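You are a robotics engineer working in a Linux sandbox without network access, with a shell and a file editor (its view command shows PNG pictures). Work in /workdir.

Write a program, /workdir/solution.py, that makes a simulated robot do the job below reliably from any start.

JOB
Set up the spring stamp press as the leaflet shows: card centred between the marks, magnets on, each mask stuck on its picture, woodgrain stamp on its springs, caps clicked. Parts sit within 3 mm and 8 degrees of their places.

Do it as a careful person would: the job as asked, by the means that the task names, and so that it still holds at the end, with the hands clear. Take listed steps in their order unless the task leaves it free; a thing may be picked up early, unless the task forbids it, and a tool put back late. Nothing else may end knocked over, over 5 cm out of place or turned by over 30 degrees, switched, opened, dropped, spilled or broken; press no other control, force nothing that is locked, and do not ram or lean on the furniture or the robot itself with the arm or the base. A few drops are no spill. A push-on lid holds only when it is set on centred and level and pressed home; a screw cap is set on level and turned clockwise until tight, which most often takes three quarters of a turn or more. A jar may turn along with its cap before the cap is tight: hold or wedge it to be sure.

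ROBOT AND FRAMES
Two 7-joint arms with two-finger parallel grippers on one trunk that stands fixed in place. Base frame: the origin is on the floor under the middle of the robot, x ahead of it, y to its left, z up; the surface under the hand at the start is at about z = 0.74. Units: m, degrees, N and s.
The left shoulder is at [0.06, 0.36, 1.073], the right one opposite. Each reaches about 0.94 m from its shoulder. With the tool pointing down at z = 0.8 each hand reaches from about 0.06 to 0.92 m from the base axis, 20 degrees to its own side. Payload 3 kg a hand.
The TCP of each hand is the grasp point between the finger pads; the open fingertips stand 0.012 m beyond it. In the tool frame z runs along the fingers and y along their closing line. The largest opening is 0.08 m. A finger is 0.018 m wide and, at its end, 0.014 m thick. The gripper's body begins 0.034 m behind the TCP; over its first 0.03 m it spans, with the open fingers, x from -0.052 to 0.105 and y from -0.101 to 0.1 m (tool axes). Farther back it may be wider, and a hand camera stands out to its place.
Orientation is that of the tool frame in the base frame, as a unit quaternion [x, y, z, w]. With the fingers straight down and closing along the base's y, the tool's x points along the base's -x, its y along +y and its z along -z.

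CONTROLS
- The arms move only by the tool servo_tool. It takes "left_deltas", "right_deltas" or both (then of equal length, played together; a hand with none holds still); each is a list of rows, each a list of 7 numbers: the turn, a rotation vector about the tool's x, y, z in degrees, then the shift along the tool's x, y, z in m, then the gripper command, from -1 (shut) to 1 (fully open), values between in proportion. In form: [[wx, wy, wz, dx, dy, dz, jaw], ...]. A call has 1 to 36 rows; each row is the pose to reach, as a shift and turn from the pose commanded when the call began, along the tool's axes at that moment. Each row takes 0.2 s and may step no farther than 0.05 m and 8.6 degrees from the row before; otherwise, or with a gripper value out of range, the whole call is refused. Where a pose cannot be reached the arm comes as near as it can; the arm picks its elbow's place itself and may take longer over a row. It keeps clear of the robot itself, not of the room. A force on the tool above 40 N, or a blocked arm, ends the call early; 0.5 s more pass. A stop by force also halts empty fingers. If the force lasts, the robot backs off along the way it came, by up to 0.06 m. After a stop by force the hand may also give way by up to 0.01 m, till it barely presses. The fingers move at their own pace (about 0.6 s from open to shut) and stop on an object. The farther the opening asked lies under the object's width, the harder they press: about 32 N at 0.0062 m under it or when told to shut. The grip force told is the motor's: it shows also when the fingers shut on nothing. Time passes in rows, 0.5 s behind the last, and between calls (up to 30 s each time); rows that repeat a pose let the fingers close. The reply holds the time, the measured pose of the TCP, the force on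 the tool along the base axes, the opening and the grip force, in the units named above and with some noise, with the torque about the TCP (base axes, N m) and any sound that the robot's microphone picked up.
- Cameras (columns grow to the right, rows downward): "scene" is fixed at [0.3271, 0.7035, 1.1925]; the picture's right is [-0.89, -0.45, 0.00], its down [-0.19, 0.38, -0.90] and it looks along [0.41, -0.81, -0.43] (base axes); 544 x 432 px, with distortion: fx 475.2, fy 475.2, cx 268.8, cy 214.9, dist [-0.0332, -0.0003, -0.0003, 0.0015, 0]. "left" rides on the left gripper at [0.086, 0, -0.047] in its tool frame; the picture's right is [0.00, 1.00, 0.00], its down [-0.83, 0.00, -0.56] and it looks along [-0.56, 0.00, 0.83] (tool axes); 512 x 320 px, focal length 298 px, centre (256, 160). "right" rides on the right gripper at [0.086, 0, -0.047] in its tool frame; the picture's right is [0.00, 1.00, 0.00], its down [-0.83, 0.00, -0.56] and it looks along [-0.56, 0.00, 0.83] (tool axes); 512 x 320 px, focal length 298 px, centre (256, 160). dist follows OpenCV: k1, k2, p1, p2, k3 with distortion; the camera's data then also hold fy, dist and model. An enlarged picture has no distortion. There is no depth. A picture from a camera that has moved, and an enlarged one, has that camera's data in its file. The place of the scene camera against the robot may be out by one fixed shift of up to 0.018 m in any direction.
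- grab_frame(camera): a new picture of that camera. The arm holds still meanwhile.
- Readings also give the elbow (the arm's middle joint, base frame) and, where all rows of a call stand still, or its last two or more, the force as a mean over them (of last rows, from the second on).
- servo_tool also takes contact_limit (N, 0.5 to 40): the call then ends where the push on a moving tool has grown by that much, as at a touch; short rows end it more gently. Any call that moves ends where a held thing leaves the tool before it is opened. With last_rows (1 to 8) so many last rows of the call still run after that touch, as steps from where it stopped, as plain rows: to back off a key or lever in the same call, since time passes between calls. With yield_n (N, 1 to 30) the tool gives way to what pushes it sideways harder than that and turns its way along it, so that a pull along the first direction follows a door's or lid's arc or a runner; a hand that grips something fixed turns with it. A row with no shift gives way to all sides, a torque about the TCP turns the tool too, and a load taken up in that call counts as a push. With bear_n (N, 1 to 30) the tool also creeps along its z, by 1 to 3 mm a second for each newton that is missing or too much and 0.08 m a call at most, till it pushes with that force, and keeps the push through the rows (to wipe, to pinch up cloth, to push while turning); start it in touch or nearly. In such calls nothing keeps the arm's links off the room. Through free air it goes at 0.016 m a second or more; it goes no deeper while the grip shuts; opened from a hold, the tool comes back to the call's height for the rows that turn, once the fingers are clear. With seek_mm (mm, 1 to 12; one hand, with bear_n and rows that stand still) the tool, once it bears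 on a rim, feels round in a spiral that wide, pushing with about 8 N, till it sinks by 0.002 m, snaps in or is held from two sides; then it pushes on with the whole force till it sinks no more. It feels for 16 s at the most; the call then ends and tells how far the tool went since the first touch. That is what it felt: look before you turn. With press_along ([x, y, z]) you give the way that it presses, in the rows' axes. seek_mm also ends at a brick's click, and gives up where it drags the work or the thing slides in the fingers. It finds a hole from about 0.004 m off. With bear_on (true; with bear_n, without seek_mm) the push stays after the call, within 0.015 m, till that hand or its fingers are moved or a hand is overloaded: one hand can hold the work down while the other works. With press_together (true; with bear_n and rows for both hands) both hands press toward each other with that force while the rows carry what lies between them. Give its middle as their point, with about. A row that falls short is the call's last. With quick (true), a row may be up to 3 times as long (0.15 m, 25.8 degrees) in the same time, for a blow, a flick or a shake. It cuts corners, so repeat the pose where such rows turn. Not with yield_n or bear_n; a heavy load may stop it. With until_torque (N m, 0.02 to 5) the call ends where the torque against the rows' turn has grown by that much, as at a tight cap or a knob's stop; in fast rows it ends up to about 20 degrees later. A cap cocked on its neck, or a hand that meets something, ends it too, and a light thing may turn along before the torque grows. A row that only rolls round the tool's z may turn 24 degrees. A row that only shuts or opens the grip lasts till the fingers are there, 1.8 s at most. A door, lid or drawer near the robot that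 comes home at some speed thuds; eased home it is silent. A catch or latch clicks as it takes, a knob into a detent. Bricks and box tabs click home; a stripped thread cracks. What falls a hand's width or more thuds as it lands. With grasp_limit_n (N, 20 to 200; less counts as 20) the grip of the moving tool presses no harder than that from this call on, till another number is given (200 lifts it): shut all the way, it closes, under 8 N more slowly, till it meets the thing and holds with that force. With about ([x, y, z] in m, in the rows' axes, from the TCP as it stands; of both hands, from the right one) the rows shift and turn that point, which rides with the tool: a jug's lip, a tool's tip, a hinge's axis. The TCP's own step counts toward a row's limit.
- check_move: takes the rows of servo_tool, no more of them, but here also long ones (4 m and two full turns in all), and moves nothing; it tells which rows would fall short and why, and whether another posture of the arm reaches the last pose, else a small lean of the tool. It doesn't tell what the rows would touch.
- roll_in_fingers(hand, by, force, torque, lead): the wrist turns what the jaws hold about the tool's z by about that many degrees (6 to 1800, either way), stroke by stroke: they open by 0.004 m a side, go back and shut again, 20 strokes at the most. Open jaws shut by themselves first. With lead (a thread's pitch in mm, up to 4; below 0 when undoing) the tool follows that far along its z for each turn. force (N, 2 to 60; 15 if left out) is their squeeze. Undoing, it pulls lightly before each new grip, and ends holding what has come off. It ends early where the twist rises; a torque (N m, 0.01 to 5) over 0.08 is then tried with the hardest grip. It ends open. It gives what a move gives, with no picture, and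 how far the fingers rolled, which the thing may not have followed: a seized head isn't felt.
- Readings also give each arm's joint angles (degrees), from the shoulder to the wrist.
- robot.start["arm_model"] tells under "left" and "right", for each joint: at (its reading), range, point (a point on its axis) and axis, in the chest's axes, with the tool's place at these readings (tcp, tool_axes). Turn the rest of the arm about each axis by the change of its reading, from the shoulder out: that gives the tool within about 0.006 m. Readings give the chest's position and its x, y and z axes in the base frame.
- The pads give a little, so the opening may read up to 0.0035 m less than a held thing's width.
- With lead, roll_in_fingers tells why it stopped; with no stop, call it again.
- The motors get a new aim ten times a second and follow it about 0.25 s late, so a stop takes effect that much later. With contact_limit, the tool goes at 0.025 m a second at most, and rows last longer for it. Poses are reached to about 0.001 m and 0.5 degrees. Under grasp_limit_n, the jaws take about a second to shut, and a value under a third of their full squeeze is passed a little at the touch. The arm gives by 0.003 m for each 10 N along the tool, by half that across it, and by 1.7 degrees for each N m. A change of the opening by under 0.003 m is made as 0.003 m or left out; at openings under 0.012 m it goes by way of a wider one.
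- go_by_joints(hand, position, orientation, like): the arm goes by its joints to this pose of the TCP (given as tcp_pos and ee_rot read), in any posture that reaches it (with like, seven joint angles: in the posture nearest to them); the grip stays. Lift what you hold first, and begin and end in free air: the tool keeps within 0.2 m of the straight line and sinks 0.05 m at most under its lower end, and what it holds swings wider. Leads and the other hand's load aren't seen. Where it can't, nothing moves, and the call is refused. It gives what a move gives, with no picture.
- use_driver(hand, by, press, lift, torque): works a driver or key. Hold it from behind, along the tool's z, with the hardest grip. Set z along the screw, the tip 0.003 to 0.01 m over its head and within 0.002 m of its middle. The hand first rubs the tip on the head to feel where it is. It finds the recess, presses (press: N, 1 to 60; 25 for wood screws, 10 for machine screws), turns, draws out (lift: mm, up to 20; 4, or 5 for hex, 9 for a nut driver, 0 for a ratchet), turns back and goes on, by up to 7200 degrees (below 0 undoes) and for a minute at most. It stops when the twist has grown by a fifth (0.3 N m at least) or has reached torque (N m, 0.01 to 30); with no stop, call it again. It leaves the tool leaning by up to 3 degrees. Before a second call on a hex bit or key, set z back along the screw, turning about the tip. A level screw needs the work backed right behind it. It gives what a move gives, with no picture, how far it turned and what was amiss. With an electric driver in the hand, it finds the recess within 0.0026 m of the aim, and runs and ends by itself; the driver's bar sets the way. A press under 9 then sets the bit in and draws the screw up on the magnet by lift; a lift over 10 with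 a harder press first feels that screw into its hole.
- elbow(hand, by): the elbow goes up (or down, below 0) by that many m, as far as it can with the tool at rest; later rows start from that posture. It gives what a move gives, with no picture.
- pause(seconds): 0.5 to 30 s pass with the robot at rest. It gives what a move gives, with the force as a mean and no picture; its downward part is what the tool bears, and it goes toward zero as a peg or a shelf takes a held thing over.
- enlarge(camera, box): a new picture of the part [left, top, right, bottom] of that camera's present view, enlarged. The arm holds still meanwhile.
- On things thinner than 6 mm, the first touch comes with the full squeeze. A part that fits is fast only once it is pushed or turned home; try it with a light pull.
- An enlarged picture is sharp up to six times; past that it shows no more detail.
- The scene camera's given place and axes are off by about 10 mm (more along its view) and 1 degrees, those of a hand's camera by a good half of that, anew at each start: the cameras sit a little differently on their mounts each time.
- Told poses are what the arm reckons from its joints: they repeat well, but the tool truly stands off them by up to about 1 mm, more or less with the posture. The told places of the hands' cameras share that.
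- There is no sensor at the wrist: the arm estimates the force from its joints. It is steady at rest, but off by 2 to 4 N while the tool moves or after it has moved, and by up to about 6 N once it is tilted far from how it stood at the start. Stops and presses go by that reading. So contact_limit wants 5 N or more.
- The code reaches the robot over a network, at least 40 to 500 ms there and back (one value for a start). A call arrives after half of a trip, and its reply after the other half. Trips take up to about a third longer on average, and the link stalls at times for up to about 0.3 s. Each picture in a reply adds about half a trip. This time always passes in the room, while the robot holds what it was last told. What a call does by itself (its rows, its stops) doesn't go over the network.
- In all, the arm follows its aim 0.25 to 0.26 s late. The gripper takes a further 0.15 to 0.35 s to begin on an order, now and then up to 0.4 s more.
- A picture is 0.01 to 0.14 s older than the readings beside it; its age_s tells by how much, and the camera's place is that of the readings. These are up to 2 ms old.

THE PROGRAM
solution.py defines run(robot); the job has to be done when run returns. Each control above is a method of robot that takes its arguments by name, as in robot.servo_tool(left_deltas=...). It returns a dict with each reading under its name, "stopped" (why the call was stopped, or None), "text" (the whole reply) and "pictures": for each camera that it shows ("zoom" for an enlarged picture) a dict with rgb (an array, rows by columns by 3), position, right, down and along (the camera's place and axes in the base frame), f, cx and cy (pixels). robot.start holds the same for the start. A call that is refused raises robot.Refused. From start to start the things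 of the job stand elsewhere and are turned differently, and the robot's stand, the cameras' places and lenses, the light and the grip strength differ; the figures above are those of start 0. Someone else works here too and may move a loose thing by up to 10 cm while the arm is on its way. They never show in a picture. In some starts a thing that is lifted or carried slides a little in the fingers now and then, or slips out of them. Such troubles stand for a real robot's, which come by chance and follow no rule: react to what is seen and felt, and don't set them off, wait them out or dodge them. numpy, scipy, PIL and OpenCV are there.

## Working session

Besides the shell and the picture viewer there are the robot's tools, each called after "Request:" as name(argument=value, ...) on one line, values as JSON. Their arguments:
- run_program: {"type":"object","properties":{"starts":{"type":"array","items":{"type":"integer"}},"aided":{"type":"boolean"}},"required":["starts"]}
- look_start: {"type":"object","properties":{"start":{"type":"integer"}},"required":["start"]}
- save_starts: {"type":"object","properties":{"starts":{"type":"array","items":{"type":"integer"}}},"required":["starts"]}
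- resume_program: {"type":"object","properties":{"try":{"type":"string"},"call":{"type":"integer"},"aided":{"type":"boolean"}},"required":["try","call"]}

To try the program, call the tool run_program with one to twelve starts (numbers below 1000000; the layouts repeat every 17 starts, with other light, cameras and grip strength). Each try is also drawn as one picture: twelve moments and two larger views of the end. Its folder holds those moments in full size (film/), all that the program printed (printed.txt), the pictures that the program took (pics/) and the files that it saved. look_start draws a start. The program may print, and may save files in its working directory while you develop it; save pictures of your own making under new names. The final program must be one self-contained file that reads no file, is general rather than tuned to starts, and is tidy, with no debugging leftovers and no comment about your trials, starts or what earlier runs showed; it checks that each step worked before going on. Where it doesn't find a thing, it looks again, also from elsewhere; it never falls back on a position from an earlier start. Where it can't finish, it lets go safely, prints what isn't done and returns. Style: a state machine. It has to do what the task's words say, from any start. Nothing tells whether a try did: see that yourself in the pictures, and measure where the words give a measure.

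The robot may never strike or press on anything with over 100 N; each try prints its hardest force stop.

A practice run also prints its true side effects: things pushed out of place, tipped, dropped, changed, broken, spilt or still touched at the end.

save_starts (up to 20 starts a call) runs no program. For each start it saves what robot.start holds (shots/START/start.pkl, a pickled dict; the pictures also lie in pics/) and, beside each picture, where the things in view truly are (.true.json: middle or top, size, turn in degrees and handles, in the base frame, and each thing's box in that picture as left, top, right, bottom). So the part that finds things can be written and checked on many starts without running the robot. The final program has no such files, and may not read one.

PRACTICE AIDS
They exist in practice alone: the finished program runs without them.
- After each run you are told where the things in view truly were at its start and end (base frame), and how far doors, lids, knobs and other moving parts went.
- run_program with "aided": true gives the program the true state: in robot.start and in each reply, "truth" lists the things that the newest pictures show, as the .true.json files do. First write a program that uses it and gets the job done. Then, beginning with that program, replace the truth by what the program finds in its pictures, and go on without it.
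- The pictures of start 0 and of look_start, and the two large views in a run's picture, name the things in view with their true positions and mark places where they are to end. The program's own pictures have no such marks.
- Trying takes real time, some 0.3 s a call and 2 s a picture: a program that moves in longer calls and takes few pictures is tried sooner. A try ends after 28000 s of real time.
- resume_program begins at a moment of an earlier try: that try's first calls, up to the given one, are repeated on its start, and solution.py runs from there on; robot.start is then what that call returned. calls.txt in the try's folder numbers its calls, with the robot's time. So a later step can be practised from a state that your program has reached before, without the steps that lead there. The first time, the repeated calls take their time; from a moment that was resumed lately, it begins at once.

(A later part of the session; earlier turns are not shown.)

```bash
cd /workdir; cat src/10_head.py src/60_arm.py
```

```text
"""Sets up the spring stamp press as its leaflet shows.

Lengths are in metres and angles in degrees; the shapes of things are written in millimetres.
The frame of the press lies in the middle of its platen, x to the right, y to the far post.
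"""
import contextlib
import itertools

import cv2
import numpy as np
from numpy.linalg import norm
from scipy import ndimage
from scipy.optimize import least_squares
from scipy.sparse.csgraph import connected_components
from scipy.spatial import cKDTree
from scipy.spatial.transform import Rotation

MM = 0.001
UP = np.array([0.0, 0.0, 1.0])


class Trouble(Exception):
    """A step did not work."""
# ---------------------------------------------------------------- the arms

DOWN = turn(y=180)
OPEN = 80 * MM
RULED_OUT = 100             # the cost from which a pose is not used
FINGERTIP = 12.5 * MM
LONGEST_STRETCH = 0.711     # from shoulder to wrist, a little short of a straight arm
BODY = mm(((-22, -101, -60), (22, 101, -33)), ((-33, -101, -110), (33, 101, -60)),
          ((-55, -20, -100), (0, 20, -44)), ((-45, -45, -260), (45, 45, -110)),
          ((0, -8, -90), (92, 8, -60)))
CAMERA_CASE = mm((-8, -14, -33), (20, 14, -5))      # from the lens, along the tool's axes
SLANT = 0.25
SIDE_ROOM = 0.56            # from the middle of the kit; there may be a wall beyond
SPIN = (-103.0, 193.0)      # the wrist's roll, toward the robot's middle, short of its stops


def hand_axes(yaw, tilt=0.0, roll=0.0):
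    """Tool axes; at yaw 0 the camera is on the robot's side, and tilt lowers the camera."""
    return turn(z=yaw) @ turn(y=-tilt) @ turn(x=roll) @ DOWN


def finger_boxes(opening):
    """The fingers as boxes in the tool frame, each given by its lowest and highest corner."""
    gap = opening / 2 / MM
    return np.array([np.sort(mm((-half, side * gap, top), (half, side * (gap + thick), end)), 0)
                     for side in (-1, 1) for half, thick, top, end
                     in ((9, 14, -6, 12.5), (10, 19, -18, -6), (11, 27, -33, -18))])


def box_gaps(boxes, points):
    """How near the points come to each box."""
    outside = np.maximum(boxes[:, :1] - points, points - boxes[:, 1:]).clip(0)
    return np.sqrt((outside ** 2).sum(2).min(1, initial=1.0))


def lowest(pose, boxes, up=UP):
    """The height of the lowest corner of boxes that are given in that frame."""
    return pose.p @ up + (boxes * (up @ pose.axes)).min(1).sum(1).min()


class Arm:
    """One arm with its gripper and camera."""

    def __init__(self, robot, side, bench):
        self.robot, self.side, self.bench = robot, side, bench
        self.load = None    # the thing in the fingers and its pose in the tool frame
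        self.width = 0.0    # how wide it is between them
        start = robot.start
        self.reading = start
        self.aim, self.jaw = self.pose, OPEN
        self.inward = -1 if side == "left" else 1
        self.shoulder = (np.array(start["chest position"])
                         + np.array(start["arm_model"][side]["point"][0]) @ start["chest axes"])
        self.home = Pose(self.shoulder + (0.36, 0, -0.04), hand_axes(0))
        self.mount = Pose()
        self.platen = None  # the platen's height as this arm reckons it, once calibrated
        self.drift = np.zeros(3)    # how far off, in the tool frame, it tends to set masks down
        self.heard = []
        self.told_camera = self.pose.inverse() * View(start["pictures"][side], Pose()).told

    @property
    def pose(self):
        return Pose(self.read("tcp_pos"), Rotation.from_quat(self.read("ee_rot")).as_matrix())

    @property
    def camera(self):
        """The camera's pose in the tool frame."""
        return self.told_camera * self.mount

    def read(self, name):
        return self.reading[f"{self.side}_{name}"]

    # -- what it can reach

    def azimuth(self, point):
        return heading(point - self.shoulder)

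    def stretch(self, pose):
        flange, along = pose((0, 0, -0.207)), pose.axes[:, 2]
        back = self.shoulder - flange
        across = back - (back @ along) * along
        return norm(back - 0.088 * across / norm(across))

    def split(self, pose):
        """A pose's lean (a rotation vector) and its yaw, counted as the wrist would take it."""
        upright = pose.axes @ DOWN.T
        axis = np.cross(UP, upright[:, 2])
        lean = axis * Pose(axes=upright).tilt / max(norm(axis), 1e-9)
        middle = self.azimuth(pose.p) + self.inward * np.mean(SPIN)
        return lean, middle + wrap(heading((turn(*-lean) @ upright)[:, 0]) - middle)

    def spin(self, pose):
        return self.inward * (self.split(pose)[1] - self.azimuth(pose.p))

    def strain(self, pose):
        """How hard the arm finds a pose: 0 is easy, infinite is beyond it."""
        stretch, spin = self.stretch(pose), self.spin(pose)
        if stretch > LONGEST_STRETCH or not SPIN[0] <= spin <= SPIN[1]:
            return np.inf
        return 2 * ramp(stretch, 0.685, LONGEST_STRETCH) ** 2 + (spin / 180) ** 2

    def between(self, start, end, step=40 * MM, angle=8.0):
        """Poses on a straight way to `end` that turn the wrist the way round that it can go."""
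        (lean0, yaw0), (lean1, yaw1) = self.split(start), self.split(end)
        turning = norm(lean1 - lean0) + abs(yaw1 - yaw0)
        count = int(np.ceil(max(norm(end.p - start.p) / step, turning / angle, 1)))
        return [Pose(start.p + (end.p - start.p) * s,
                     turn(*lean0 + (lean1 - lean0) * s) @ hand_axes(yaw0 + (yaw1 - yaw0) * s))
                for s in np.linspace(0, 1, count + 1)[1:]]

    # -- what it would hit

    def room(self, pose, points, opening):
        """The gaps between the parts of the hand in that pose and their surroundings."""
        body = np.r_[BODY, [self.camera.p + CAMERA_CASE]]
        near = pose.local(points[apart(points, pose.p) < 0.22])
        inward = np.array([0, self.inward, 0])
        return np.r_[box_gaps(np.r_[body, finger_boxes(opening)], near),
                     lowest(pose, body) - self.bench.table - 24 * MM,
                     lowest(pose, body, inward) - self.inward * self.bench.middle[1] + SIDE_ROOM]

    def risk(self, pose, points, opening, lifts=(0, 20, 45)):
        """What speaks against coming down to a pose: 0 is nothing, infinite rules it out."""
        strain = self.strain(pose)
        if strain == np.inf:
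            return strain
        gaps = np.min([self.room(pose.shifted(UP * lift * MM), points, opening)
                       for lift in lifts], 0)
        too_close = (gaps < (1 if self.load else 3) * MM).sum()
        return strain + 3 * (ramp(gaps, 16 * MM, 0) ** 2).sum() + RULED_OUT * too_close

    def best(self, options, points, opening, lifts=(0, 20, 45)):
        """Of (pose, cost) pairs, the one with the least cost and risk together, and that sum."""
        chosen, least = None, RULED_OUT
        for pose, cost in sorted(options, key=lambda option: option[1] + self.strain(option[0])):
            if cost + self.strain(pose) >= least:
                break
            cost += self.risk(pose, points, opening, lifts)
            if cost < least:
                chosen, least = pose, cost
        return chosen, least

    def headroom(self, pose, points):
        """The smallest gap around the hand and its load on their way through a pose."""
        if self.stretch(pose) > LONGEST_STRETCH + 3 * MM:
            return -1.0
        floor = self.bench.table + 26 * MM
        gaps = [*self.room(pose, points, self.read("opening")),
                lowest(pose, finger_boxes(self.read("opening"))) - floor]
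        if self.load:
            bounds, held = self.load[0].bounds[None], pose * self.load[1]
            gaps += [*box_gaps(bounds, held.local(points)), lowest(held, bounds) - floor]
        return min(gaps)

    # -- moving

    def reckoned_aim(self):
        """The pose that the motors aim at; the joints stick a little to either side of it."""
        off = self.aim.inverse() * self.pose
        if norm(off.p) > 1.5 * MM or norm(turn_of(off.axes)) > 1.2:
            return self.pose
        return self.aim * Pose(off.p / 3, turn(*turn_of(off.axes) / 3))

    def play(self, poses, jaws=None, **options):
        """Goes through poses, one to a row, and tells why it stopped, or None."""
        base = self.reckoned_aim()
        rows = list(zip(poses, jaws or [self.jaw] * len(poses)))
        while rows:
            deltas = []
            while rows and len(deltas) < 24:
                change = base.inverse() * rows[0][0]
                if deltas and norm(turn_of(change.axes)) > 160:
                    break
                last, self.jaw = rows.pop(0)
                deltas.append([*map(float, turn_of(change.axes)), *map(float, change.p),
                               float(np.clip(2 * self.jaw / OPEN - 1, -1, 1))])
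            self.reading = self.robot.servo_tool(**{f"{self.side}_deltas": deltas}, **options)
            self.heard += [self.reading["heard"]] if self.reading.get("heard") else []
            if self.reading["stopped"]:
                self.aim = self.pose
                if "left the tool" in self.reading["stopped"]:
                    self.lose_load()
                return self.reading["stopped"]
            self.aim = base = last
        return None

    def way(self, *goals, step=40 * MM):
        poses = [goals[0]]
        for goal in goals[1:]:
            poses += self.between(poses[-1], goal, step)
        return poses[1:]

    def tuck_elbow(self):
        """Raises the elbow, and so brings it in, if it has swung out toward a wall."""
        toward_wrist = self.pose((0, 0, -0.207)) - self.shoulder
        outward = self.inward * np.cross(toward_wrist, UP)
        if (self.read("elbow") - self.shoulder) @ outward > 25 * MM * norm(outward):
            with contextlib.suppress(self.robot.Refused):
                self.reading = self.robot.elbow(hand=self.side, by=0.1)

    def go(self, *goals, exact=False):
        """Moves through free air by way of the goals."""
        if self.inward * (self.bench.middle[1] - goals[-1].p[1]) > 0.22:
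            self.tuck_elbow()
        step = (25 if self.load else 40) * MM
        stopped = self.play(self.way(self.pose, *goals, goals[-1], step=step))
        if not stopped and norm(self.pose.p - goals[-1].p) > (0.7 if exact else 3) * MM:
            stopped = self.play(self.way(self.pose, goals[-1], step=step))
        if stopped:
            raise Trouble(f"the {self.side} arm was stopped: {stopped}")
        if norm(self.pose.p - goals[-1].p) > (4 if exact else 60) * MM:
            raise Trouble(f"the {self.side} arm fell short")

    def travel(self, goal, exact=False):
        """Goes to a pose by the lowest way that keeps the hand and its load clear."""
        points, routes = self.bench.obstacles(), []
        for drawn_in, height in itertools.product((0, 0.25, 0.45), (60, 75, 90, 110, 135, 170, 220)):
            route = [pose.shifted(UP * max(0, self.bench.table + height * MM - pose.p[2]))
                     for pose in (self.pose, goal)]
            if drawn_in:
                route[1:1] = [pose.shifted((self.shoulder - pose.p) * (drawn_in, drawn_in, 0))
                              for pose in route]
            gap = min(self.headroom(pose, points) for pose in self.way(*route, step=15 * MM))
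            routes.append((route, gap))
            if gap > 14 * MM:
                break
        self.go(*ranked(routes, -np.inf)[0], goal, exact=exact)

    def feel(self, *goals, limit=7, step=1.5 * MM):
        """Creeps by way of the goals or to the first touch, and tells how far short it ended."""
        self.play(self.way(self.pose, *goals, step=step), contact_limit=limit)
        return norm(self.pose.p - goals[-1].p)

    def ease(self, goal):
        """Goes to a pose on a way that should be free, and tells whether it was."""
        return any(self.feel(goal, step=3 * MM) < 1.5 * MM for _ in range(2))

    def downward(self):
        """The way to aim so as to press straight down: under a load the arm gives outward too."""
        inward = (self.shoulder - self.pose.p) * (1, 1, 0)
        return SLANT * inward / norm(inward) - UP

    def note_bump(self):
        reach = self.read("opening") / 2 + 7 * MM
        tips = self.pose([(0, side * reach, FINGERTIP) for side in (-1, 1)])
        self.bench.bumps = np.r_[self.bench.bumps, tips]

    def refresh(self):
        self.reading = self.robot.pause(seconds=0.5)

    def rise(self, height=45 * MM):
        self.go(self.pose.shifted(UP * height))

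    def set_jaw(self, opening, **options):
        self.play([self.pose], [opening], **options)
        return self.read("opening")

    def is_loaded(self):
        """Whether the jaws are shut on their load; a thin one does not hold them apart."""
        return self.load is not None and (self.width < 3 * MM or self.read("opening") > 0.6 * MM)

    def has_load(self):
        return self.is_loaded() and -3.5 * MM < self.read("opening") - self.width < 2 * MM

    def take(self, thing, pose, grip, squeeze):
        self.load, self.width = (thing, self.pose.inverse() * pose), grip.width
        self.set_jaw(0, grasp_limit_n=squeeze)
        self.bench.forget(pose.p)
        if not self.has_load():
            self.bench.expect(thing, pose)
            self.let_go(grip.wide)
            raise Trouble(f"the fingers did not shut on the {thing.name}")
        if isinstance(thing, Mask) and apart(pose.p, self.bench.press.p) > 0.12:
            self.bench.vacated[self.side].append(pose.p)

    def lose_load(self):
        """Takes note that the load must have fallen to the table below."""
        if self.load:
            thing, held = self.load
            self.bench.expect(thing, level((*self.pose(held.p)[:2], self.bench.table)))
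        self.load = None

    def let_go(self, opening, lift=45 * MM):
        self.load = None
        self.set_jaw(opening)
        self.rise(lift)

    # -- looking

    def aimed(self, target, distance, axes):
        """The tool pose, with these axes, in which the camera looks at a target."""
        return Pose(target - axes @ self.camera((0, 0, distance)), axes)

    def vantage(self, target, distance, yaws=(0, -30, 30, 60), tilts=(-15, -5, 5, 15, 25)):
        """A clear pose for looking down on a target as steeply as may be, or None."""
        options = [(self.aimed(target, distance,
                               hand_axes(self.azimuth(target) + self.inward * yaw, tilt)),
                    ((tilt + 20) / 25) ** 2 + rank / 4)
                   for rank, yaw in enumerate(yaws) for tilt in tilts]
        points = self.bench.obstacles()
        if self.load:
            options = [option for option in options if self.headroom(option[0], points) > 10 * MM]
        return self.best(options, points, self.read("opening"), (-15, 0))[0]

    def visit(self, target, distance, **choice):
        """Points the camera at a target from above, and tells whether the hand could get there."""
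        pose = self.vantage(target, distance, **choice)
        if pose:
            self.travel(pose)
        return bool(pose)

    def look(self, target, distance, **choice):
        return self.snap() if self.visit(target, distance, **choice) else None

    def view(self, picture):
        return View(picture, self.mount, self.pose, finger_boxes(self.read("opening")))

    def snap(self):
        return self.view(self.robot.grab_frame(camera=self.side)["pictures"][self.side])

    def zoom(self, point, width):
        """An enlarged picture whose height takes in `width` round a point."""
        view = self.view(self.robot.start["pictures"][self.side])
        view.pose = self.pose * self.camera
        share = np.clip(width * view.scale(point) / view.size[1], 1 / 6, 1)
        half = view.size * share / 2
        middle = np.clip(view.pixels(point), half, view.size - half)
        frame = [*map(float, middle - half), *map(float, middle + half)]
        return self.view(self.robot.enlarge(camera=self.side, box=frame)["pictures"]["zoom"])
```

```bash
cd /workdir; cat src/70_steps.py
```

```text
# ---------------------------------------------------------------- the steps of the leaflet

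class Grip:
    """A way to hold a thing: the tool's pose in the thing's frame, and the jaws' openings.

    `tips` is the height (mm) of the fingertips over the thing's origin, and `skews` are the
    turns of the thing that the closing jaws put right by themselves.
    """

    def __init__(self, tips, yaw, tilt, width=0, slack=0, skews=(0,)):
        axes, lean = hand_axes(yaw, tilt), np.radians(abs(tilt))
        pads = tips + 6.5 * np.cos(lean) + 9 * np.sin(lean)
        self.pose = Pose(mm(0, 0, pads) - axes @ mm(0, 0, 6), axes)
        self.width, self.wide, self.loose = mm(width, width + slack, width + 7)
        self.cost, self.skews = (tilt / 25) ** 2, skews


class Step:
    """One part of the leaflet: a thing, its place on the press and how it gets there."""

    side = "right"
    squeeze = 20
    clearance = 22 * MM     # from the thing's place up to where it is first held over it
    TILTS = range(-35, 26, 5)

    def __init__(self, name, thing, place, grips=()):
        self.name, self.thing, self.place, self.grips = name, thing, level(place), grips
        self.found = self.view = self.grip = None
        self.source = None  # where it was taken from

    def target(self, bench):
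        return bench.press * self.place

    def goal(self, bench):
        """Where the thing is set down next."""
        return self.target(bench)

    def reach_for(self, arm, pose, held, points, opening, skews=(0,)):
        """The best tool pose for having the thing in a pose, and what speaks against it."""
        return arm.best([(pose * way * level((0, 0, 0), skew) * held, abs(skew) / 10)
                         for way in self.thing.symmetries for skew in skews], points, opening)

    def grip_between(self, arm, start, end):
        """The grip that best suits both poses of the thing, with the tool's pose at the first."""
        points, plans = arm.bench.obstacles(without=self.found.p), []
        for grip in self.grips:
            _, there = self.reach_for(arm, end, grip.pose, points, grip.loose)
            if there < RULED_OUT:
                tool, here = self.reach_for(arm, start, grip.pose, points, grip.wide, grip.skews)
                plans.append(((grip, tool), -grip.cost - here - there))
        return next(iter(ranked(plans, -RULED_OUT)), None)

    def plan(self, arm):
        return self.grip_between(arm, self.found, self.target(arm.bench))

    def look_again(self, arm):
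        """Makes sure from close by that the thing is still there, and refines its pose."""
        view = arm.zoom(self.found(self.thing.middle), self.thing.span)
        sight = (self.found.p - self.view.pose.p) / norm(self.found.p - self.view.pose.p)
        poses = [self.thing.refine([self.view, view], self.found.shifted(sight * depth * MM))
                 for depth in (0, -4, 4, -8, 8, -12, 12)]
        pose, _ = max(poses, key=lambda found: found[1] - ramp(
            arm.bench.sunk(self.thing, found[0]), 3 * MM, 12 * MM))
        if support(view, self.thing.model, pose, self.thing.blur) < self.thing.sure - 0.2:
            raise Trouble(f"the {self.name} is no longer where it was")
        return pose

    def pick(self, arm):
        plan = self.plan(arm)
        if plan is None:
            raise Trouble("no grip on it is within reach and clear of its surroundings")
        self.grip, tool = plan
        arm.jaw = self.grip.wide
        arm.travel(tool.shifted(UP * 45 * MM))
        found = self.look_again(arm)
        tool, self.found = found * self.found.inverse() * tool, found
        arm.go(tool.shifted(UP * 28 * MM), exact=True)
        if not arm.ease(tool):
            arm.note_bump()
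            raise Trouble(f"the fingers met something on their way to the {self.name}")
        arm.take(self.thing, tool * self.grip.pose.inverse(), self.grip, self.squeeze)
        if not arm.bench.on_press(found.p):
            self.source = found
        arm.rise(30 * MM)

    def in_hand(self, arm, view):
        """The thing's pose in the tool frame, as a view shows it between the fingers."""
        thing, held = arm.load

        def model(view, tool):
            return [(held(outline), *rest)
                    for outline, *rest in thing.held_model(view, tool * held)]

        fits = []
        for slid in (0, 3, 6):
            tool, _ = fit([view], model, arm.pose * Pose(mm(0, 0, slid)), "z", (3,), damping=0.2)
            tool, share = fit([view], model, tool, "xyzYZ", (3, 2, 1.5), 0.7,
                              np.array([3, 3, 0.3, 2, 0.7]))
            fits.append((tool, share - slid / 200))
        tool, share = max(fits, key=score)
        return arm.pose.inverse() * tool * held if share > 0.5 else held

    def carry(self, arm):
        """Brings the thing over its place; gives the tool's pose for seating it."""
        bench = arm.bench
        tool, _ = self.reach_for(arm, self.goal(bench), arm.load[1].inverse(), bench.obstacles(),
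                                 self.grip.loose)
        if tool is None:
            raise Trouble(f"the hand cannot bring the {self.name} to its place")
        way = self.goal(bench).inverse() * tool * arm.load[1]
        arm.travel(tool.shifted(UP * self.clearance))
        view = arm.snap()
        if not arm.has_load():
            raise Trouble(f"the {self.name} has shifted in the fingers or left them")
        if bench.on_press(self.goal(bench).p):
            bench.confirm_press(view)
        arm.load = self.thing, self.in_hand(arm, view)
        return self.goal(bench) * way * arm.load[1].inverse()

    def lower(self, arm, tool):
        """Lowers the thing until it bears on its place."""
        arm.go(tool.shifted(UP * self.clearance), exact=True)
        if arm.feel(tool.shifted(-UP * 4 * MM)) > 13 * MM:
            raise Trouble(f"the {self.name} met something above its place")

    def seat(self, arm, tool):
        self.lower(arm, tool)
        arm.let_go(self.grip.loose)

    def put_back(self, arm):
        """Sets the thing down where it came from."""
        bench = arm.bench
        tool, _ = self.reach_for(arm, self.source, arm.load[1].inverse(), bench.obstacles(),
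                                 self.grip.loose)
        if tool is None:
            raise Trouble(f"the hand cannot bring the {self.name} back")
        arm.travel(tool.shifted(UP * 25 * MM), exact=True)
        arm.feel(tool.shifted(-UP * 4 * MM))
        arm.let_go(self.grip.loose)
        bench.expect(self.thing, self.source)

    def inspect(self, arm):
        """The thing's pose in the frame of its place, or None where it is not seen there."""
        target = self.target(arm.bench)
        arm.visit(target(self.thing.middle), 0.2 + self.thing.span / 5)
        self.view = arm.zoom(target(self.thing.middle), self.thing.span)
        self.found, share = self.thing.verify(self.view, target)
        error = target.inverse() * self.found
        return error if share > self.thing.sure - 0.15 and norm(error.p) < 10 * MM else None

    def is_right(self, error, slack=1.0):
        return norm(error.p) < slack * 2 * MM and abs(error.yaw) < slack * 5


class MagnetStep(Step):
    def __init__(self, name, x, y):
        super().__init__(name, MAGNET, mm(x, y, 0), [Grip(8.5, 0, t, 13, 14) for t in self.TILTS])

    def target(self, bench):
        return bench.press * bench.settled_card * self.place

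    def lower(self, arm, tool):
        """Stops just short of the card: held any closer, the magnet would jerk the press."""
        arm.go(tool.shifted(UP * self.clearance), exact=True)
        if not arm.ease(tool.shifted(UP * 3.3 * MM)):
            raise Trouble(f"the {self.name} met something above its place")


class MaskStep(Step):
    side = "left"

    def __init__(self, mask):
        ways = list(itertools.product((0, 180), self.TILTS))
        super().__init__(mask.name, mask, mask.place + mm(0, 0, 0.6),
                         [Grip(3.5, yaw + 90, tilt, 12, 12) for yaw, tilt in ways]
                         + [Grip(3.5, yaw, tilt, 1.6, 14, range(-30, 31, 10)) for yaw, tilt in ways])
        self.layover = self.seating = None

    def target(self, bench):
        return bench.press * bench.card * self.place

    def goal(self, bench):
        return self.layover or self.target(bench)

    def plan(self, arm):
        """Where no one grip serves both ends, the mask is first set down in a handier pose."""
        target, self.layover = self.target(arm.bench), None
        plan = super().plan(arm)
        spots = [self.found.p, *arm.bench.vacated[self.side]]
        for skew, spot in itertools.product((0, -40, 40), spots):
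            layover = level(spot, target.yaw + skew)
            if not plan and self.grip_between(arm, layover, target):
                plan = self.grip_between(arm, self.found, layover)
                self.layover = layover
        return plan

    def seat(self, arm, tool):
        """Sets the mask down and, on its picture, presses it on with about 10 N."""
        if self.layover:
            return super().seat(arm, tool)
        self.lower(arm, tool.shifted(-tool.axes @ arm.drift))
        arm.play([arm.pose.shifted(arm.downward() * z * MM) for z in (2, 4, 5, 5, 5, 5, 2, 0.5)])
        arm.let_go(self.grip.loose, 24 * MM)
        self.seating = tool
        return self.pat(arm)

    def inspect(self, arm):
        """Also learns from the mask just set down how to aim the next one."""
        error = super().inspect(arm)
        if error and self.seating and norm(error.p) < 4.5 * MM:
            arm.drift += 0.4 * error.p @ self.target(arm.bench).axes.T @ self.seating.axes
        self.seating = None
        return error

    def pat(self, arm):
        """Beds the freed mask down by light pats on its sheet, a fingertip to each side of its tab.

        On a small mask the fingers must keep close beside the tab.
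        """
        target, small = self.target(arm.bench), self.thing.area < 500
        options = []
        for yaw, tilt in itertools.product(range(0, 360, 15), self.TILTS):
            tool, askew = target * Grip(0, yaw, tilt).pose, abs(np.sin(np.radians(yaw)))
            turning = abs(arm.spin(tool) - arm.spin(arm.pose))
            options.append((tool, abs(tilt) / 5 + 4 * small * askew + turning / 90))
        tool, _ = arm.best(options, arm.bench.obstacles(), 17 * MM)
        if tool is None:
            return
        arm.jaw = (9 + 9 * abs(tool.axes[:, 1] @ target.axes[:, 0]) if small else 17) * MM
        arm.go(tool.shifted(UP * 24 * MM), exact=True)
        for index in range(8 if arm.ease(tool.shifted(UP * 3 * MM)) else 0):
            depth, lean = (2, 1.4, 1.7, 1.3)[index % 4] * MM, (0, 1, -1)[index % 3]
            arm.play([(tool * Pose(axes=turn(x=lean))).shifted(arm.downward() * share * depth)
                      for share in (-1, 0, 1, 1, 1, 0.7, 0.4, 0, -1)])
        arm.rise(25 * MM)


class SpringStep(Step):
    clearance = POST_TIP + 12 * MM

    def __init__(self, name, y):
        super().__init__(name, SPRING, mm(0, y, -4), [Grip(13.5, 0, t, 14, 14) for t in self.TILTS])

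    def lower(self, arm, tool):
        """The jaws centre the spring only across their pads, so it feels for the post along them."""
        for off in (0, 3.5, -3.5):
            aim = tool.shifted(np.cross(tool.axes[:, 1], UP) * off * MM)
            arm.go(aim.shifted(UP * self.clearance), exact=True)
            short = arm.feel(aim, step=2.5 * MM)
            if short < POST_TIP - 8 * MM:
                if short > 2 * MM:
                    arm.feel(aim, limit=10)
                return
        raise Trouble(f"the {self.name} did not go over its post")


class BarStep(Step):
    squeeze = 200
    clearance = 31 * MM

    def __init__(self):
        super().__init__(BAR.name, BAR, mm(0, 0, 28.3),
                         [Grip(14.5, yaw, tilt, 30, 24) for yaw in range(0, 180, 15)
                          for tilt in range(-20, 21, 5)])

    def lower(self, arm, tool):
        arm.go(tool.shifted(UP * self.clearance), exact=True)
        short = arm.feel(tool)
        if short > 2 * MM:
            arm.play([arm.pose] * 12, bear_n=7, yield_n=3,
                     press_along=[float(v) for v in -arm.pose.axes[2]])
        if arm.pose.p[2] - tool.p[2] > 18 * MM:
            raise Trouble("the stamp bar did not go over the posts")

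    def is_right(self, error):
        return norm(error.p) < 3 * MM and error.tilt < 3


class CapStep(Step):
    squeeze = 200

    def __init__(self, name, y):
        super().__init__(name, CAP, mm(0, y, 37), [Grip(4.5, 0, t, 18, 14) for t in self.TILTS])
        self.clicked = False

    def lower(self, arm, tool):
        arm.go(tool.shifted(UP * self.clearance), exact=True)
        arm.heard.clear()
        short = arm.feel(tool.shifted(-UP * 10 * MM)) - 10 * MM
        if short > 8 * MM:
            raise Trouble(f"the {self.name} did not go over its post")
        for limit in (16, 28):
            if not arm.heard:
                arm.feel(tool.shifted(-UP * 20 * MM), limit=limit)
        self.clicked = bool(arm.heard)

    def is_right(self, error):
        return self.clicked and norm(error.p) < 3 * MM


class Righting(Step):
    """One move toward standing a fallen part up, on the bare table in front of the kit.

    It is first laid there with its top toward the robot. Taken with the hand leaning as far as it
    can one way, and set down with it leaning the other way, it then drops onto its foot.
    """

    TIPS = 2.5              # mm over the ground
    LEANS = 32, -47

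    def __init__(self, step):
        super().__init__(step.name, step.thing, mm(0, 0, 0))
        self.found, self.view, self.putting = step.found, step.view, None

    def plan(self, arm):
        thing, bench = self.thing, arm.bench
        points, middle = bench.obstacles(without=self.found.p), self.found(thing.middle)
        others = points[apart(points, middle) > 40 * MM]
        spot = max((bench.spot(-0.23, -y * arm.inward) for y in (0.16, 0.1, 0.22, 0.04)),
                   key=lambda spot: min(apart(others, spot).min(), 0.11))
        front, lying = level(spot, arm.azimuth(spot)), thing.is_lying(self.found)
        ground = level((*middle[:2], thing.ground(self.found)),
                       heading(-self.found.axes[:, 2]) if lying else front.yaw)
        waist = Pose(mm(-7 if thing is MAGNET else -2, 0, 0) * lying)
        if apart(middle, spot) < 70 * MM and abs(wrap(ground.yaw - front.yaw)) < 40:
            grip, end = (Grip(self.TIPS, 0, lean, 2 * thing.radius, 16) for lean in self.LEANS)
            plans = [((grip, waist * grip.pose, 0, front * end.pose), 0)]
        else:
            plans = []
            for yaw, tilt, skew, side in itertools.product(range(0, 360, 90), range(-30, 31, 15),
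                                                           (0, -15, 15), (0, -5, 5)):
                endwise = lying and yaw % 180
                grip = Grip(self.TIPS, yaw, tilt, thing.height if endwise else 2 * thing.radius, 14)
                held = (Pose(mm(0, side, 0)) if endwise else waist) * grip.pose
                cost = sum(arm.risk(way * held, points, grip.wide, (0, 25))
                           for way in (ground * level((0, 0, 0), skew), front))
                cost += grip.cost + (not endwise) + abs(skew) / 10 + abs(side) / 4
                plans.append(((grip, held, skew, front * held), -cost))
        for grip, held, skew, self.putting in ranked(plans, -RULED_OUT):
            grip.pose = self.found.inverse() * ground * held
            return grip, ground * level((0, 0, 0), skew) * held
        return None

    def carry(self, arm):
        arm.travel(self.putting.shifted(UP * 45 * MM))
        return self.putting

    def seat(self, arm, tool):
        arm.go(tool.shifted(UP * 16 * MM))
        arm.feel(tool.shifted(-UP * 6 * MM), limit=5, step=MM)
        arm.bench.expect(self.thing, arm.pose * arm.load[1])
        arm.let_go(self.grip.wide)


class CardStep(Step):
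    """The card is raised where it juts out from its rest, and laid down over its far edge.

    Until the jaws shut on it, and after they open, it lies on the heel of the lower pad.
    """

    side = "left"
    squeeze = 200
    HEEL = -4.5 * MM            # along the tool
    HEEL_HEIGHT = 22.3 * MM     # over the table, with the fingertip just clear of it
    REST_HEIGHT = 24 * MM
    ON_REST = 47, 111           # the y of the line that the card turns about, and how far off
    ON_PLATEN = 62, 142         # the heel is then; the shutting jaws squeeze the card out a little

    def __init__(self):
        super().__init__(CARD.name, CARD, mm(0, 0, 1))

    def propping(self, frame, hinge, slope, pitch, opening):
        """The tool pose in which the heel bears a sloping card, to one side of the near post.

        The card rises at `slope` toward the robot, and the fingers point `pitch` below the level.
        """
        heel = mm(34, hinge[0], 0) - turn(x=-slope) @ mm(0, hinge[1], 0)
        axes = turn(x=90 - pitch) @ DOWN
        return frame * Pose(heel - axes @ (0, -opening / 2, self.HEEL), axes)

    def hinged(self, frame, hinge, rows, first, last):
        """Tool poses and jaw openings for going from one (slope, pitch, opening) to another."""
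        stages = np.linspace(first, last, rows + 1)[1:]
        return [self.propping(frame, hinge, *stage) for stage in stages], list(stages[:, 2])

    def under(self, bench, back):
        """The tool pose with the lower finger on the table, `back` short of its place."""
        frame = level((*self.found.p[:2], bench.table + self.HEEL_HEIGHT), self.found.yaw)
        return self.propping(frame * Pose((0, -back, 0)), self.ON_REST, 0, 46, OPEN)

    def pick(self, arm):
        bench, arm.jaw = arm.bench, OPEN
        if bench.on_press(self.found.p) or self.found.p[2] < bench.table + 15 * MM:
            raise Trouble("the card lies flat, with no room for a finger below it")
        arm.travel(self.under(bench, 30 * MM).shifted(UP * 50 * MM))
        self.found = self.look_again(arm)
        arm.go(self.under(bench, 30 * MM).shifted(UP * 5 * MM), exact=True)
        if arm.feel(self.under(bench, 20 * MM), self.under(bench, -2 * MM), limit=14) > 3 * MM:
            raise Trouble("the fingers met something on their way to the card")
        rest = level((*self.found.p[:2], bench.table + self.REST_HEIGHT), self.found.yaw), self.ON_REST
        arm.play(*self.hinged(*rest, 21, (0, 46, OPEN), (17, 45, 14 * MM)))
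        arm.play([self.propping(*rest, 17, 45, 10 * MM)] * 2, [0, 0], grasp_limit_n=self.squeeze)
        arm.load, arm.width = (CARD, self.propping(Pose(), self.ON_PLATEN, 0, 0, 0).inverse()), MM
        arm.go(*self.hinged(*rest, 7, (17, 45, 9 * MM), (30, 30, 0))[0])
        arm.rise(40 * MM)
        bench.forget(self.found.p)

    def footing(self, bench):
        return self.propping(bench.press, self.ON_PLATEN, 35, 35, 0).shifted(UP * MM)

    def carry(self, arm):
        arm.travel(self.footing(arm.bench).shifted(UP * 50 * MM))
        arm.bench.confirm_press(arm.snap())
        return self.footing(arm.bench)

    def seat(self, arm, tool):
        platen = arm.bench.press, self.ON_PLATEN
        arm.go(tool.shifted(UP * 10 * MM), tool, exact=True)
        arm.load = None
        arm.play([self.propping(*platen, 35, 35, 12 * MM)] * 3, [12 * MM] * 3)
        arm.play(*self.hinged(*platen, 22, (35, 35, 12 * MM), (9.8, 43, OPEN)))
        arm.go(arm.pose.shifted(arm.bench.press.axes @ mm(0, -20, 0)))
        arm.rise(90 * MM)

    def inspect(self, arm):
        return arm.bench.card and self.place.inverse() * arm.bench.settled_card

    def is_right(self, error):
        return norm(error.p) < 2.5 * MM and abs(error.yaw) < 3

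    def centre(self, arm):
        """Slides the card to the middle under the tips of the spread fingers.

        It goes by a detour, since the card only turns with the fingers while it slides, and
        stops a little short, since the card follows them as they lift.
        """
        press, error, opening = arm.bench.press, self.inspect(arm), 66 * MM
        options = [(press * error * level(mm(0, y, 1)) * Grip(0, yaw, tilt).pose,
                    (tilt / 5) ** 2 + (y / 15) ** 2 + abs(abs(yaw) - 90) / 30)
                   for y in (0, -15, 15, -30) for yaw in range(-180, 180, 15) for tilt in (0, 5, 10)]
        tool, _ = arm.best(options, arm.bench.obstacles(), opening)
        if tool is None:
            raise Trouble("the hand cannot reach the card on the press")
        arm.jaw = opening
        arm.travel(tool.shifted(UP * 45 * MM))
        arm.bench.confirm_press(arm.snap())
        arm.go(tool.shifted(UP * 6 * MM), exact=True)
        arm.feel(tool.shifted(-UP * 6 * MM))
        arm.play([arm.pose.shifted(-UP * 5 * MM)] * 3)
        start = arm.pose
        goal = press * Pose(mm(0.5, 0, 0)) * error.inverse() * press.inverse() * start
        aside = Pose(goal.p + press.axes @ mm(8, 0, 0), turn(z=-error.yaw / 2) @ start.axes)
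        arm.play(arm.way(start, aside, goal, goal, step=2 * MM))
        arm.play([goal] * 2)
        arm.play([arm.pose.shifted(UP * height * MM) for height in (3, 6, 12, 25, 45)])


def leaflet():
    """The steps in the leaflet's order."""
    return [CardStep(), MagnetStep("far magnet", -42, 55), MagnetStep("near magnet", 42, -55),
            *map(MaskStep, MASKS), SpringStep("far spring", 100), SpringStep("near spring", -100),
            BarStep(), CapStep("far cap", 100), CapStep("near cap", -100)]
```

```bash
cd /workdir; cat src/80_job.py
```

```text
# ---------------------------------------------------------------- the state machine

class Job:
    """Each state is a method that does its work and returns the next state, or None at the end."""

    ATTEMPTS = 6

    def __init__(self, robot):
        self.robot, self.bench = robot, Bench()
        self.arms = {side: Arm(robot, side, self.bench) for side in ("left", "right")}
        self.steps, self.audits = leaflet(), 3
        self.arm = self.seating = None
        self.card_step = self.steps[0]
        self.attempts = self.slides = self.rightings = self.pulled = 0
        self.state = self.calibrate

    @property
    def step(self):
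        return self.steps[0]

    def wanted(self, arm):
        """The things that this arm has still to put in place."""
        return list(dict.fromkeys(step.thing for step in self.steps if step.side == arm.side))

    def run(self):
        while self.state:
            try:
                self.state = self.state()
            except (Trouble, self.robot.Refused) as trouble:
                print(f"{self.step.name}: {trouble}")
                self.state = self.recover

    # -- getting to know the table

    def spots(self, arm):
        """Points spread over the table, beginning on the arm's own side."""
        return [self.bench.spot(x, -y * arm.inward)
                for y in (0.22, 0.0, 0.42, -0.2) for x in (0, 0.14, -0.18)]

    def first_sight(self, arm):
        for spot in sorted(self.spots(arm), key=lambda spot: apart(spot, self.bench.middle)):
            view = arm.look(spot, 0.38, tilts=(0, 10, 20))
            near = level(spot + UP * PLATEN_HEIGHT)
            pose = view and fit_bare_press(view, guess_press(view, near, 0.3, range(0, 360, 4)))
            if pose:
                return view, pose
        raise Trouble("the press is nowhere to be seen")

    def sightings(self, arm):
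        """The press as one hand's camera sees it from many sides."""
        found = [self.first_sight(arm)]
        press = level(found[0][1].p, found[0][1].yaw)
        facing = turn(z=arm.azimuth(press.p))
        for yaw, tilt, roll in ((-70, 0, 0), (0, 0, -25), (0, -20, 0), (0, 15, 0), (0, 0, 25),
                                (80, 0, 0)):
            axes = hand_axes(yaw * arm.inward, tilt, roll)
            pose, _ = arm.best([(arm.aimed(press.p, 0.25, facing @ turn(y=-lean) @ axes), lean)
                                for lean in range(0, 21, 5)], self.bench.obstacles(), 0, (0,))
            if pose:
                arm.travel(pose)
                view = arm.snap()
                guess = guess_press(view, press, 0.15, (-2, 0, 2))
                found.append((view, fit_bare_press(view, guess)))
        return [(view, pose) for view, pose in found if pose]

    def survey(self, arm):
        """Looks over the arm's side of the table for the kit and for what stands in the way."""
        bench, axes, views = self.bench, hand_axes(0, 12), []
        eye = bench.press.p + (-0.2, -0.17 * arm.inward, 0.32) - axes @ arm.camera.p
        for shift in ((0, 0, 0), (0, -0.06 * arm.inward, 0), (-0.045, 0, 0)):
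            arm.travel(Pose(eye + shift, axes))
            views.append(arm.snap())
        bench.clutter = np.r_[bench.clutter, standing_points(views, bench.table)]
        bench.put_press(bench.press)
        bench.note(views[0], self.wanted(arm))
        return views

    def feel_platen(self, arm, views):
        """The platen's height, felt with the shut fingertips; adds a close view of it to `views`."""
        press = self.bench.press
        tool, _ = arm.best([(press * level(mm(x, y, 0)) * Grip(0, yaw, 0).pose, 0)
                            for x in (-35, 0, 35) for y in (0, -50) for yaw in range(0, 360, 45)],
                           self.bench.obstacles(), 0)
        if tool is None:
            return None
        arm.travel(tool.shifted(UP * 60 * MM))
        views.append(arm.snap())
        self.bench.confirm_press(views[-1])
        arm.go(tool.shifted(UP * 12 * MM))
        short = arm.feel(tool.shifted(-UP * 8 * MM), step=MM)
        height = arm.pose.p[2] - FINGERTIP
        arm.rise(60 * MM)
        return height if 2 * MM < short < 14 * MM else None

    def calibrate(self):
        for arm in self.arms.values():
            arm.jaw = 0
            arm.go(arm.home)
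        for side in ("right", "left"):
            if self.arms[side].platen is None:
                arm = self.take_up(side)
                sightings = self.sightings(arm)
                arm.mount, press, agreeing = calibrated(sightings)
                if agreeing < max(5, len(sightings) - 1):
                    arm.mount = Pose()
                    raise Trouble("the pictures of the press do not agree")
                self.bench.put_press(press)
                if side == "right":
                    self.bench.middle = press.p
                views = [view for view, _ in sightings] + self.survey(arm)
                platen = self.feel_platen(arm, views)
                sightings = [(view, fit_bare_press(view, press)) for view in views]
                arm.mount, press, _ = calibrated([pair for pair in sightings if pair[1]], platen)
                arm.platen = press.p[2]
                self.bench.put_press(press)
        return self.draw_nearer

    def draw_nearer(self):
        """Where the far end of the press is at the end of the arms' reach, pulls it in a little."""
        arm, bench = self.arm, self.bench
        beyond = max(apart(bench.press(mm(0, 100, 0)), self.arms["right"].shoulder),
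                     apart(bench.press(mm(20, 50, 0)), self.arms["left"].shoulder)) - 0.82
        pull = min(1.2 * beyond, 42 * MM - self.pulled)
        points = bench.press.local(bench.obstacles())
        ahead = points[(abs(points[:, 0]) < 88 * MM) & (points[:, 1] < -119 * MM), 1]
        pull = min(pull, -128 * MM - ahead.max(initial=-1))
        tool, _ = arm.best([(bench.press * level(mm(0, -100, 0)) * Grip(12, yaw, 10).pose, 0)
                            for yaw in range(0, 360, 30)], bench.obstacles(), 26 * MM)
        if pull > 10 * MM and tool:
            self.pulled += pull
            arm.jaw = 26 * MM
            arm.travel(tool.shifted(UP * 55 * MM))
            if arm.ease(tool):
                arm.set_jaw(0, grasp_limit_n=20)
                arm.feel(tool.shifted(bench.press.axes @ (0, -pull, 0)), limit=20, step=3 * MM)
                bench.put_press(bench.press.shifted((arm.pose.p - tool.p) * (1, 1, 0)))
            arm.let_go(26 * MM)
            self.locate_press()
        return self.find

    def take_up(self, side):
        """Makes that arm the working one, with the other one out of its way."""
        if self.arm and self.arm.side != side:
            self.arm.travel(self.arm.home)
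        self.arm = self.arms[side]
        return self.arm

    def locate_press(self):
        """Looks at the press, which is loose, and gives the view in which it was found."""
        arm, bench = self.arm, self.bench
        last = level((*bench.press.p[:2], arm.platen), bench.press.yaw)
        for distance, yaw in ((0.24, 0), (0.3, 45), (0.38, 0), (0.38, -45)):
            view = arm.look(last.p, distance, yaws=(yaw, yaw + 30))
            for anew in (False, True) if view else ():
                guess = guess_press(view, last, 0.25, range(-40, 41, 4)) if anew else last
                pose, share = fit([view], covered_press_model, guess, "xyZ", (6, 3, 1.5))
                if share > 0.6:
                    bench.put_press(pose)
                    if apart(pose.p, last.p) < 20 * MM:
                        return view
                    last = pose
                    break
        raise Trouble("the press is not where it was")

    # -- one step of the leaflet

    def begin(self):
        self.attempts = self.slides = self.rightings = 0
        if self.step.thing is BAR and self.audits:
            return self.audit
        if self.step.side != self.arm.side:
            self.take_up(self.step.side)
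            self.locate_press()
        return self.find

    def audit(self):
        """Looks all the parts on the press over once more, before the bar covers them."""
        bench = self.bench
        for step in reversed(list(bench.seated)):
            error = step.inspect(self.arm)
            if error is None or not step.is_right(error, 1.3):
                del bench.seated[step]
                bench.expect(step.thing, step.target(bench))
                self.steps.insert(0, step)
        self.audits = 0 if self.step.thing is BAR else self.audits - 1
        return self.begin

    def examine(self, guess):
        """Looks closely at what may be the step's thing, and tells whether it is."""
        bench, step, thing = self.bench, self.step, self.step.thing
        view = self.arm.zoom(guess(thing.middle), thing.span)
        pose, share = thing.settle(view, guess)
        if share < thing.sure or bench.is_seated(thing, pose.p):
            return False
        if not -12 * MM < pose(thing.middle)[2] - bench.table < 75 * MM:
            return False
        height = pose.p[2] + bench.sunk(thing, pose)
        pose = Pose(view.at_height(view.pixels(pose.p), height), pose.axes)
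        step.found, step.view = pose, view
        bench.forget(guess.p)
        bench.expect(thing, pose)
        return True

    def find(self):
        """Looks for the step's thing where it was last seen, and then all over the table."""
        arm, bench, thing = self.arm, self.bench, self.step.thing
        spots, tried = [pose.p for pose in bench.seen.get(thing, [])[:3]] + self.spots(arm), []
        yaw = (0, 45, -45)[self.attempts // 2 % 3]
        while spots and len(tried) < 20:
            tried.append(spots.pop(0))
            view = arm.look(tried[-1], 0.23 + thing.span / 3, yaws=(yaw, yaw - 30, yaw + 30, 60))
            if view is None:
                continue
            bench.note(view, self.wanted(arm))
            hunches = [pose for pose in thing.hunches(view, bench.table + 4 * MM)
                       if not bench.screened(view, pose.p) and not bench.is_seated(thing, pose.p)]
            for guess in bench.seen[thing][:5] + hunches[:3]:
                if thing.is_shown(view, guess):
                    if self.examine(guess):
                        return self.stand_up if is_fallen(self.step.found) else self.pick
                elif apart(tried + spots[:3], guess.p).min() > 30 * MM:
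                    spots.insert(0, guess.p)
        raise Trouble("it is nowhere to be seen")

    def stand_up(self):
        """Looks at a fallen part from its end, and brings it one move nearer to standing."""
        arm, found = self.arm, self.step.found
        self.rightings += 1
        if self.rightings > 8:
            raise Trouble("it will not stand up")
        along = arm.inward * (heading(found.axes[:, 2]) - arm.azimuth(found.p))
        if arm.visit(found.p, 0.2, yaws=(along, along + 180), tilts=(5, 15)):
            self.examine(found)
        if not is_fallen(self.step.found):
            return self.pick
        move = Righting(self.step)
        move.pick(arm)
        move.seat(arm, move.carry(arm))
        return self.find

    def pick(self):
        self.step.pick(self.arm)
        return self.carry

    def carry(self):
        self.seating = self.step.carry(self.arm)
        return self.seat

    def seat(self):
        self.step.seat(self.arm, self.seating)
        return self.check_card

    def check_card(self):
        """Sees where the press and the card are now, and whether the card needs centring."""
        bench, laying = self.bench, self.step is self.card_step
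        card, share = CARD.verify(self.locate_press(), self.card_step.target(bench))
        if share > 0.55 and apart(card.p, bench.press.p) < 35 * MM:
            bench.card = bench.press.inverse() * card
        elif laying:
            bench.card = None
        if self.arm.load:
            return self.carry
        error, slack = self.card_step.inspect(self.arm), 1 + self.slides / 5 if laying else 3
        if error and self.slides < 5 and all(step.thing is not BAR for step in bench.seated):
            if norm(error.p) > slack * 0.8 * MM or abs(error.yaw) > slack * 0.7:
                return self.centre
        return self.check

    def centre(self):
        self.slides += 1
        self.bench.seen[CARD] = []
        self.card_step.centre(self.arm)
        return self.check_card

    def check(self):
        step, bench = self.step, self.bench
        error = step.inspect(self.arm)
        if error is None:
            if step.source or step is self.card_step:
                bench.expect(step.thing, step.target(bench))
            return self.retry(self.find)
        if not step.is_right(error):
            return self.retry(self.pick)
        if step is not self.card_step:
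            bench.seated[step] = bench.press.inverse() * step.target(bench)
        bench.forget(step.target(bench).p)
        self.steps.pop(0)
        if step.thing not in self.wanted(self.arm):
            bench.seen.pop(step.thing, None)
        return self.begin if self.steps else self.finish

    # -- when something has gone wrong

    def retry(self, state):
        self.attempts += 1
        return state if self.attempts < self.ATTEMPTS else self.finish

    def recover(self):
        self.attempts += 1
        if self.attempts >= self.ATTEMPTS:
            return self.finish
        if self.arms["left"].platen is None:
            return self.calibrate
        self.arm.refresh()
        self.arm.rise(30 * MM)
        if not self.arm.is_loaded():
            self.arm.lose_load()
        elif self.attempts % 2 == 0 and self.step.source:
            self.step.put_back(self.arm)
        return self.check_card

    def finish(self):
        with contextlib.suppress(Trouble, self.robot.Refused):
            if self.arm.is_loaded():
                self.step.put_back(self.arm)
        for arm in self.arms.values():
            with contextlib.suppress(Trouble, self.robot.Refused):
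                arm.travel(arm.home)
        if self.steps:
            print("Not done:", ", ".join(step.name for step in self.steps))
        return None


def run(robot):
    Job(robot).run()
```

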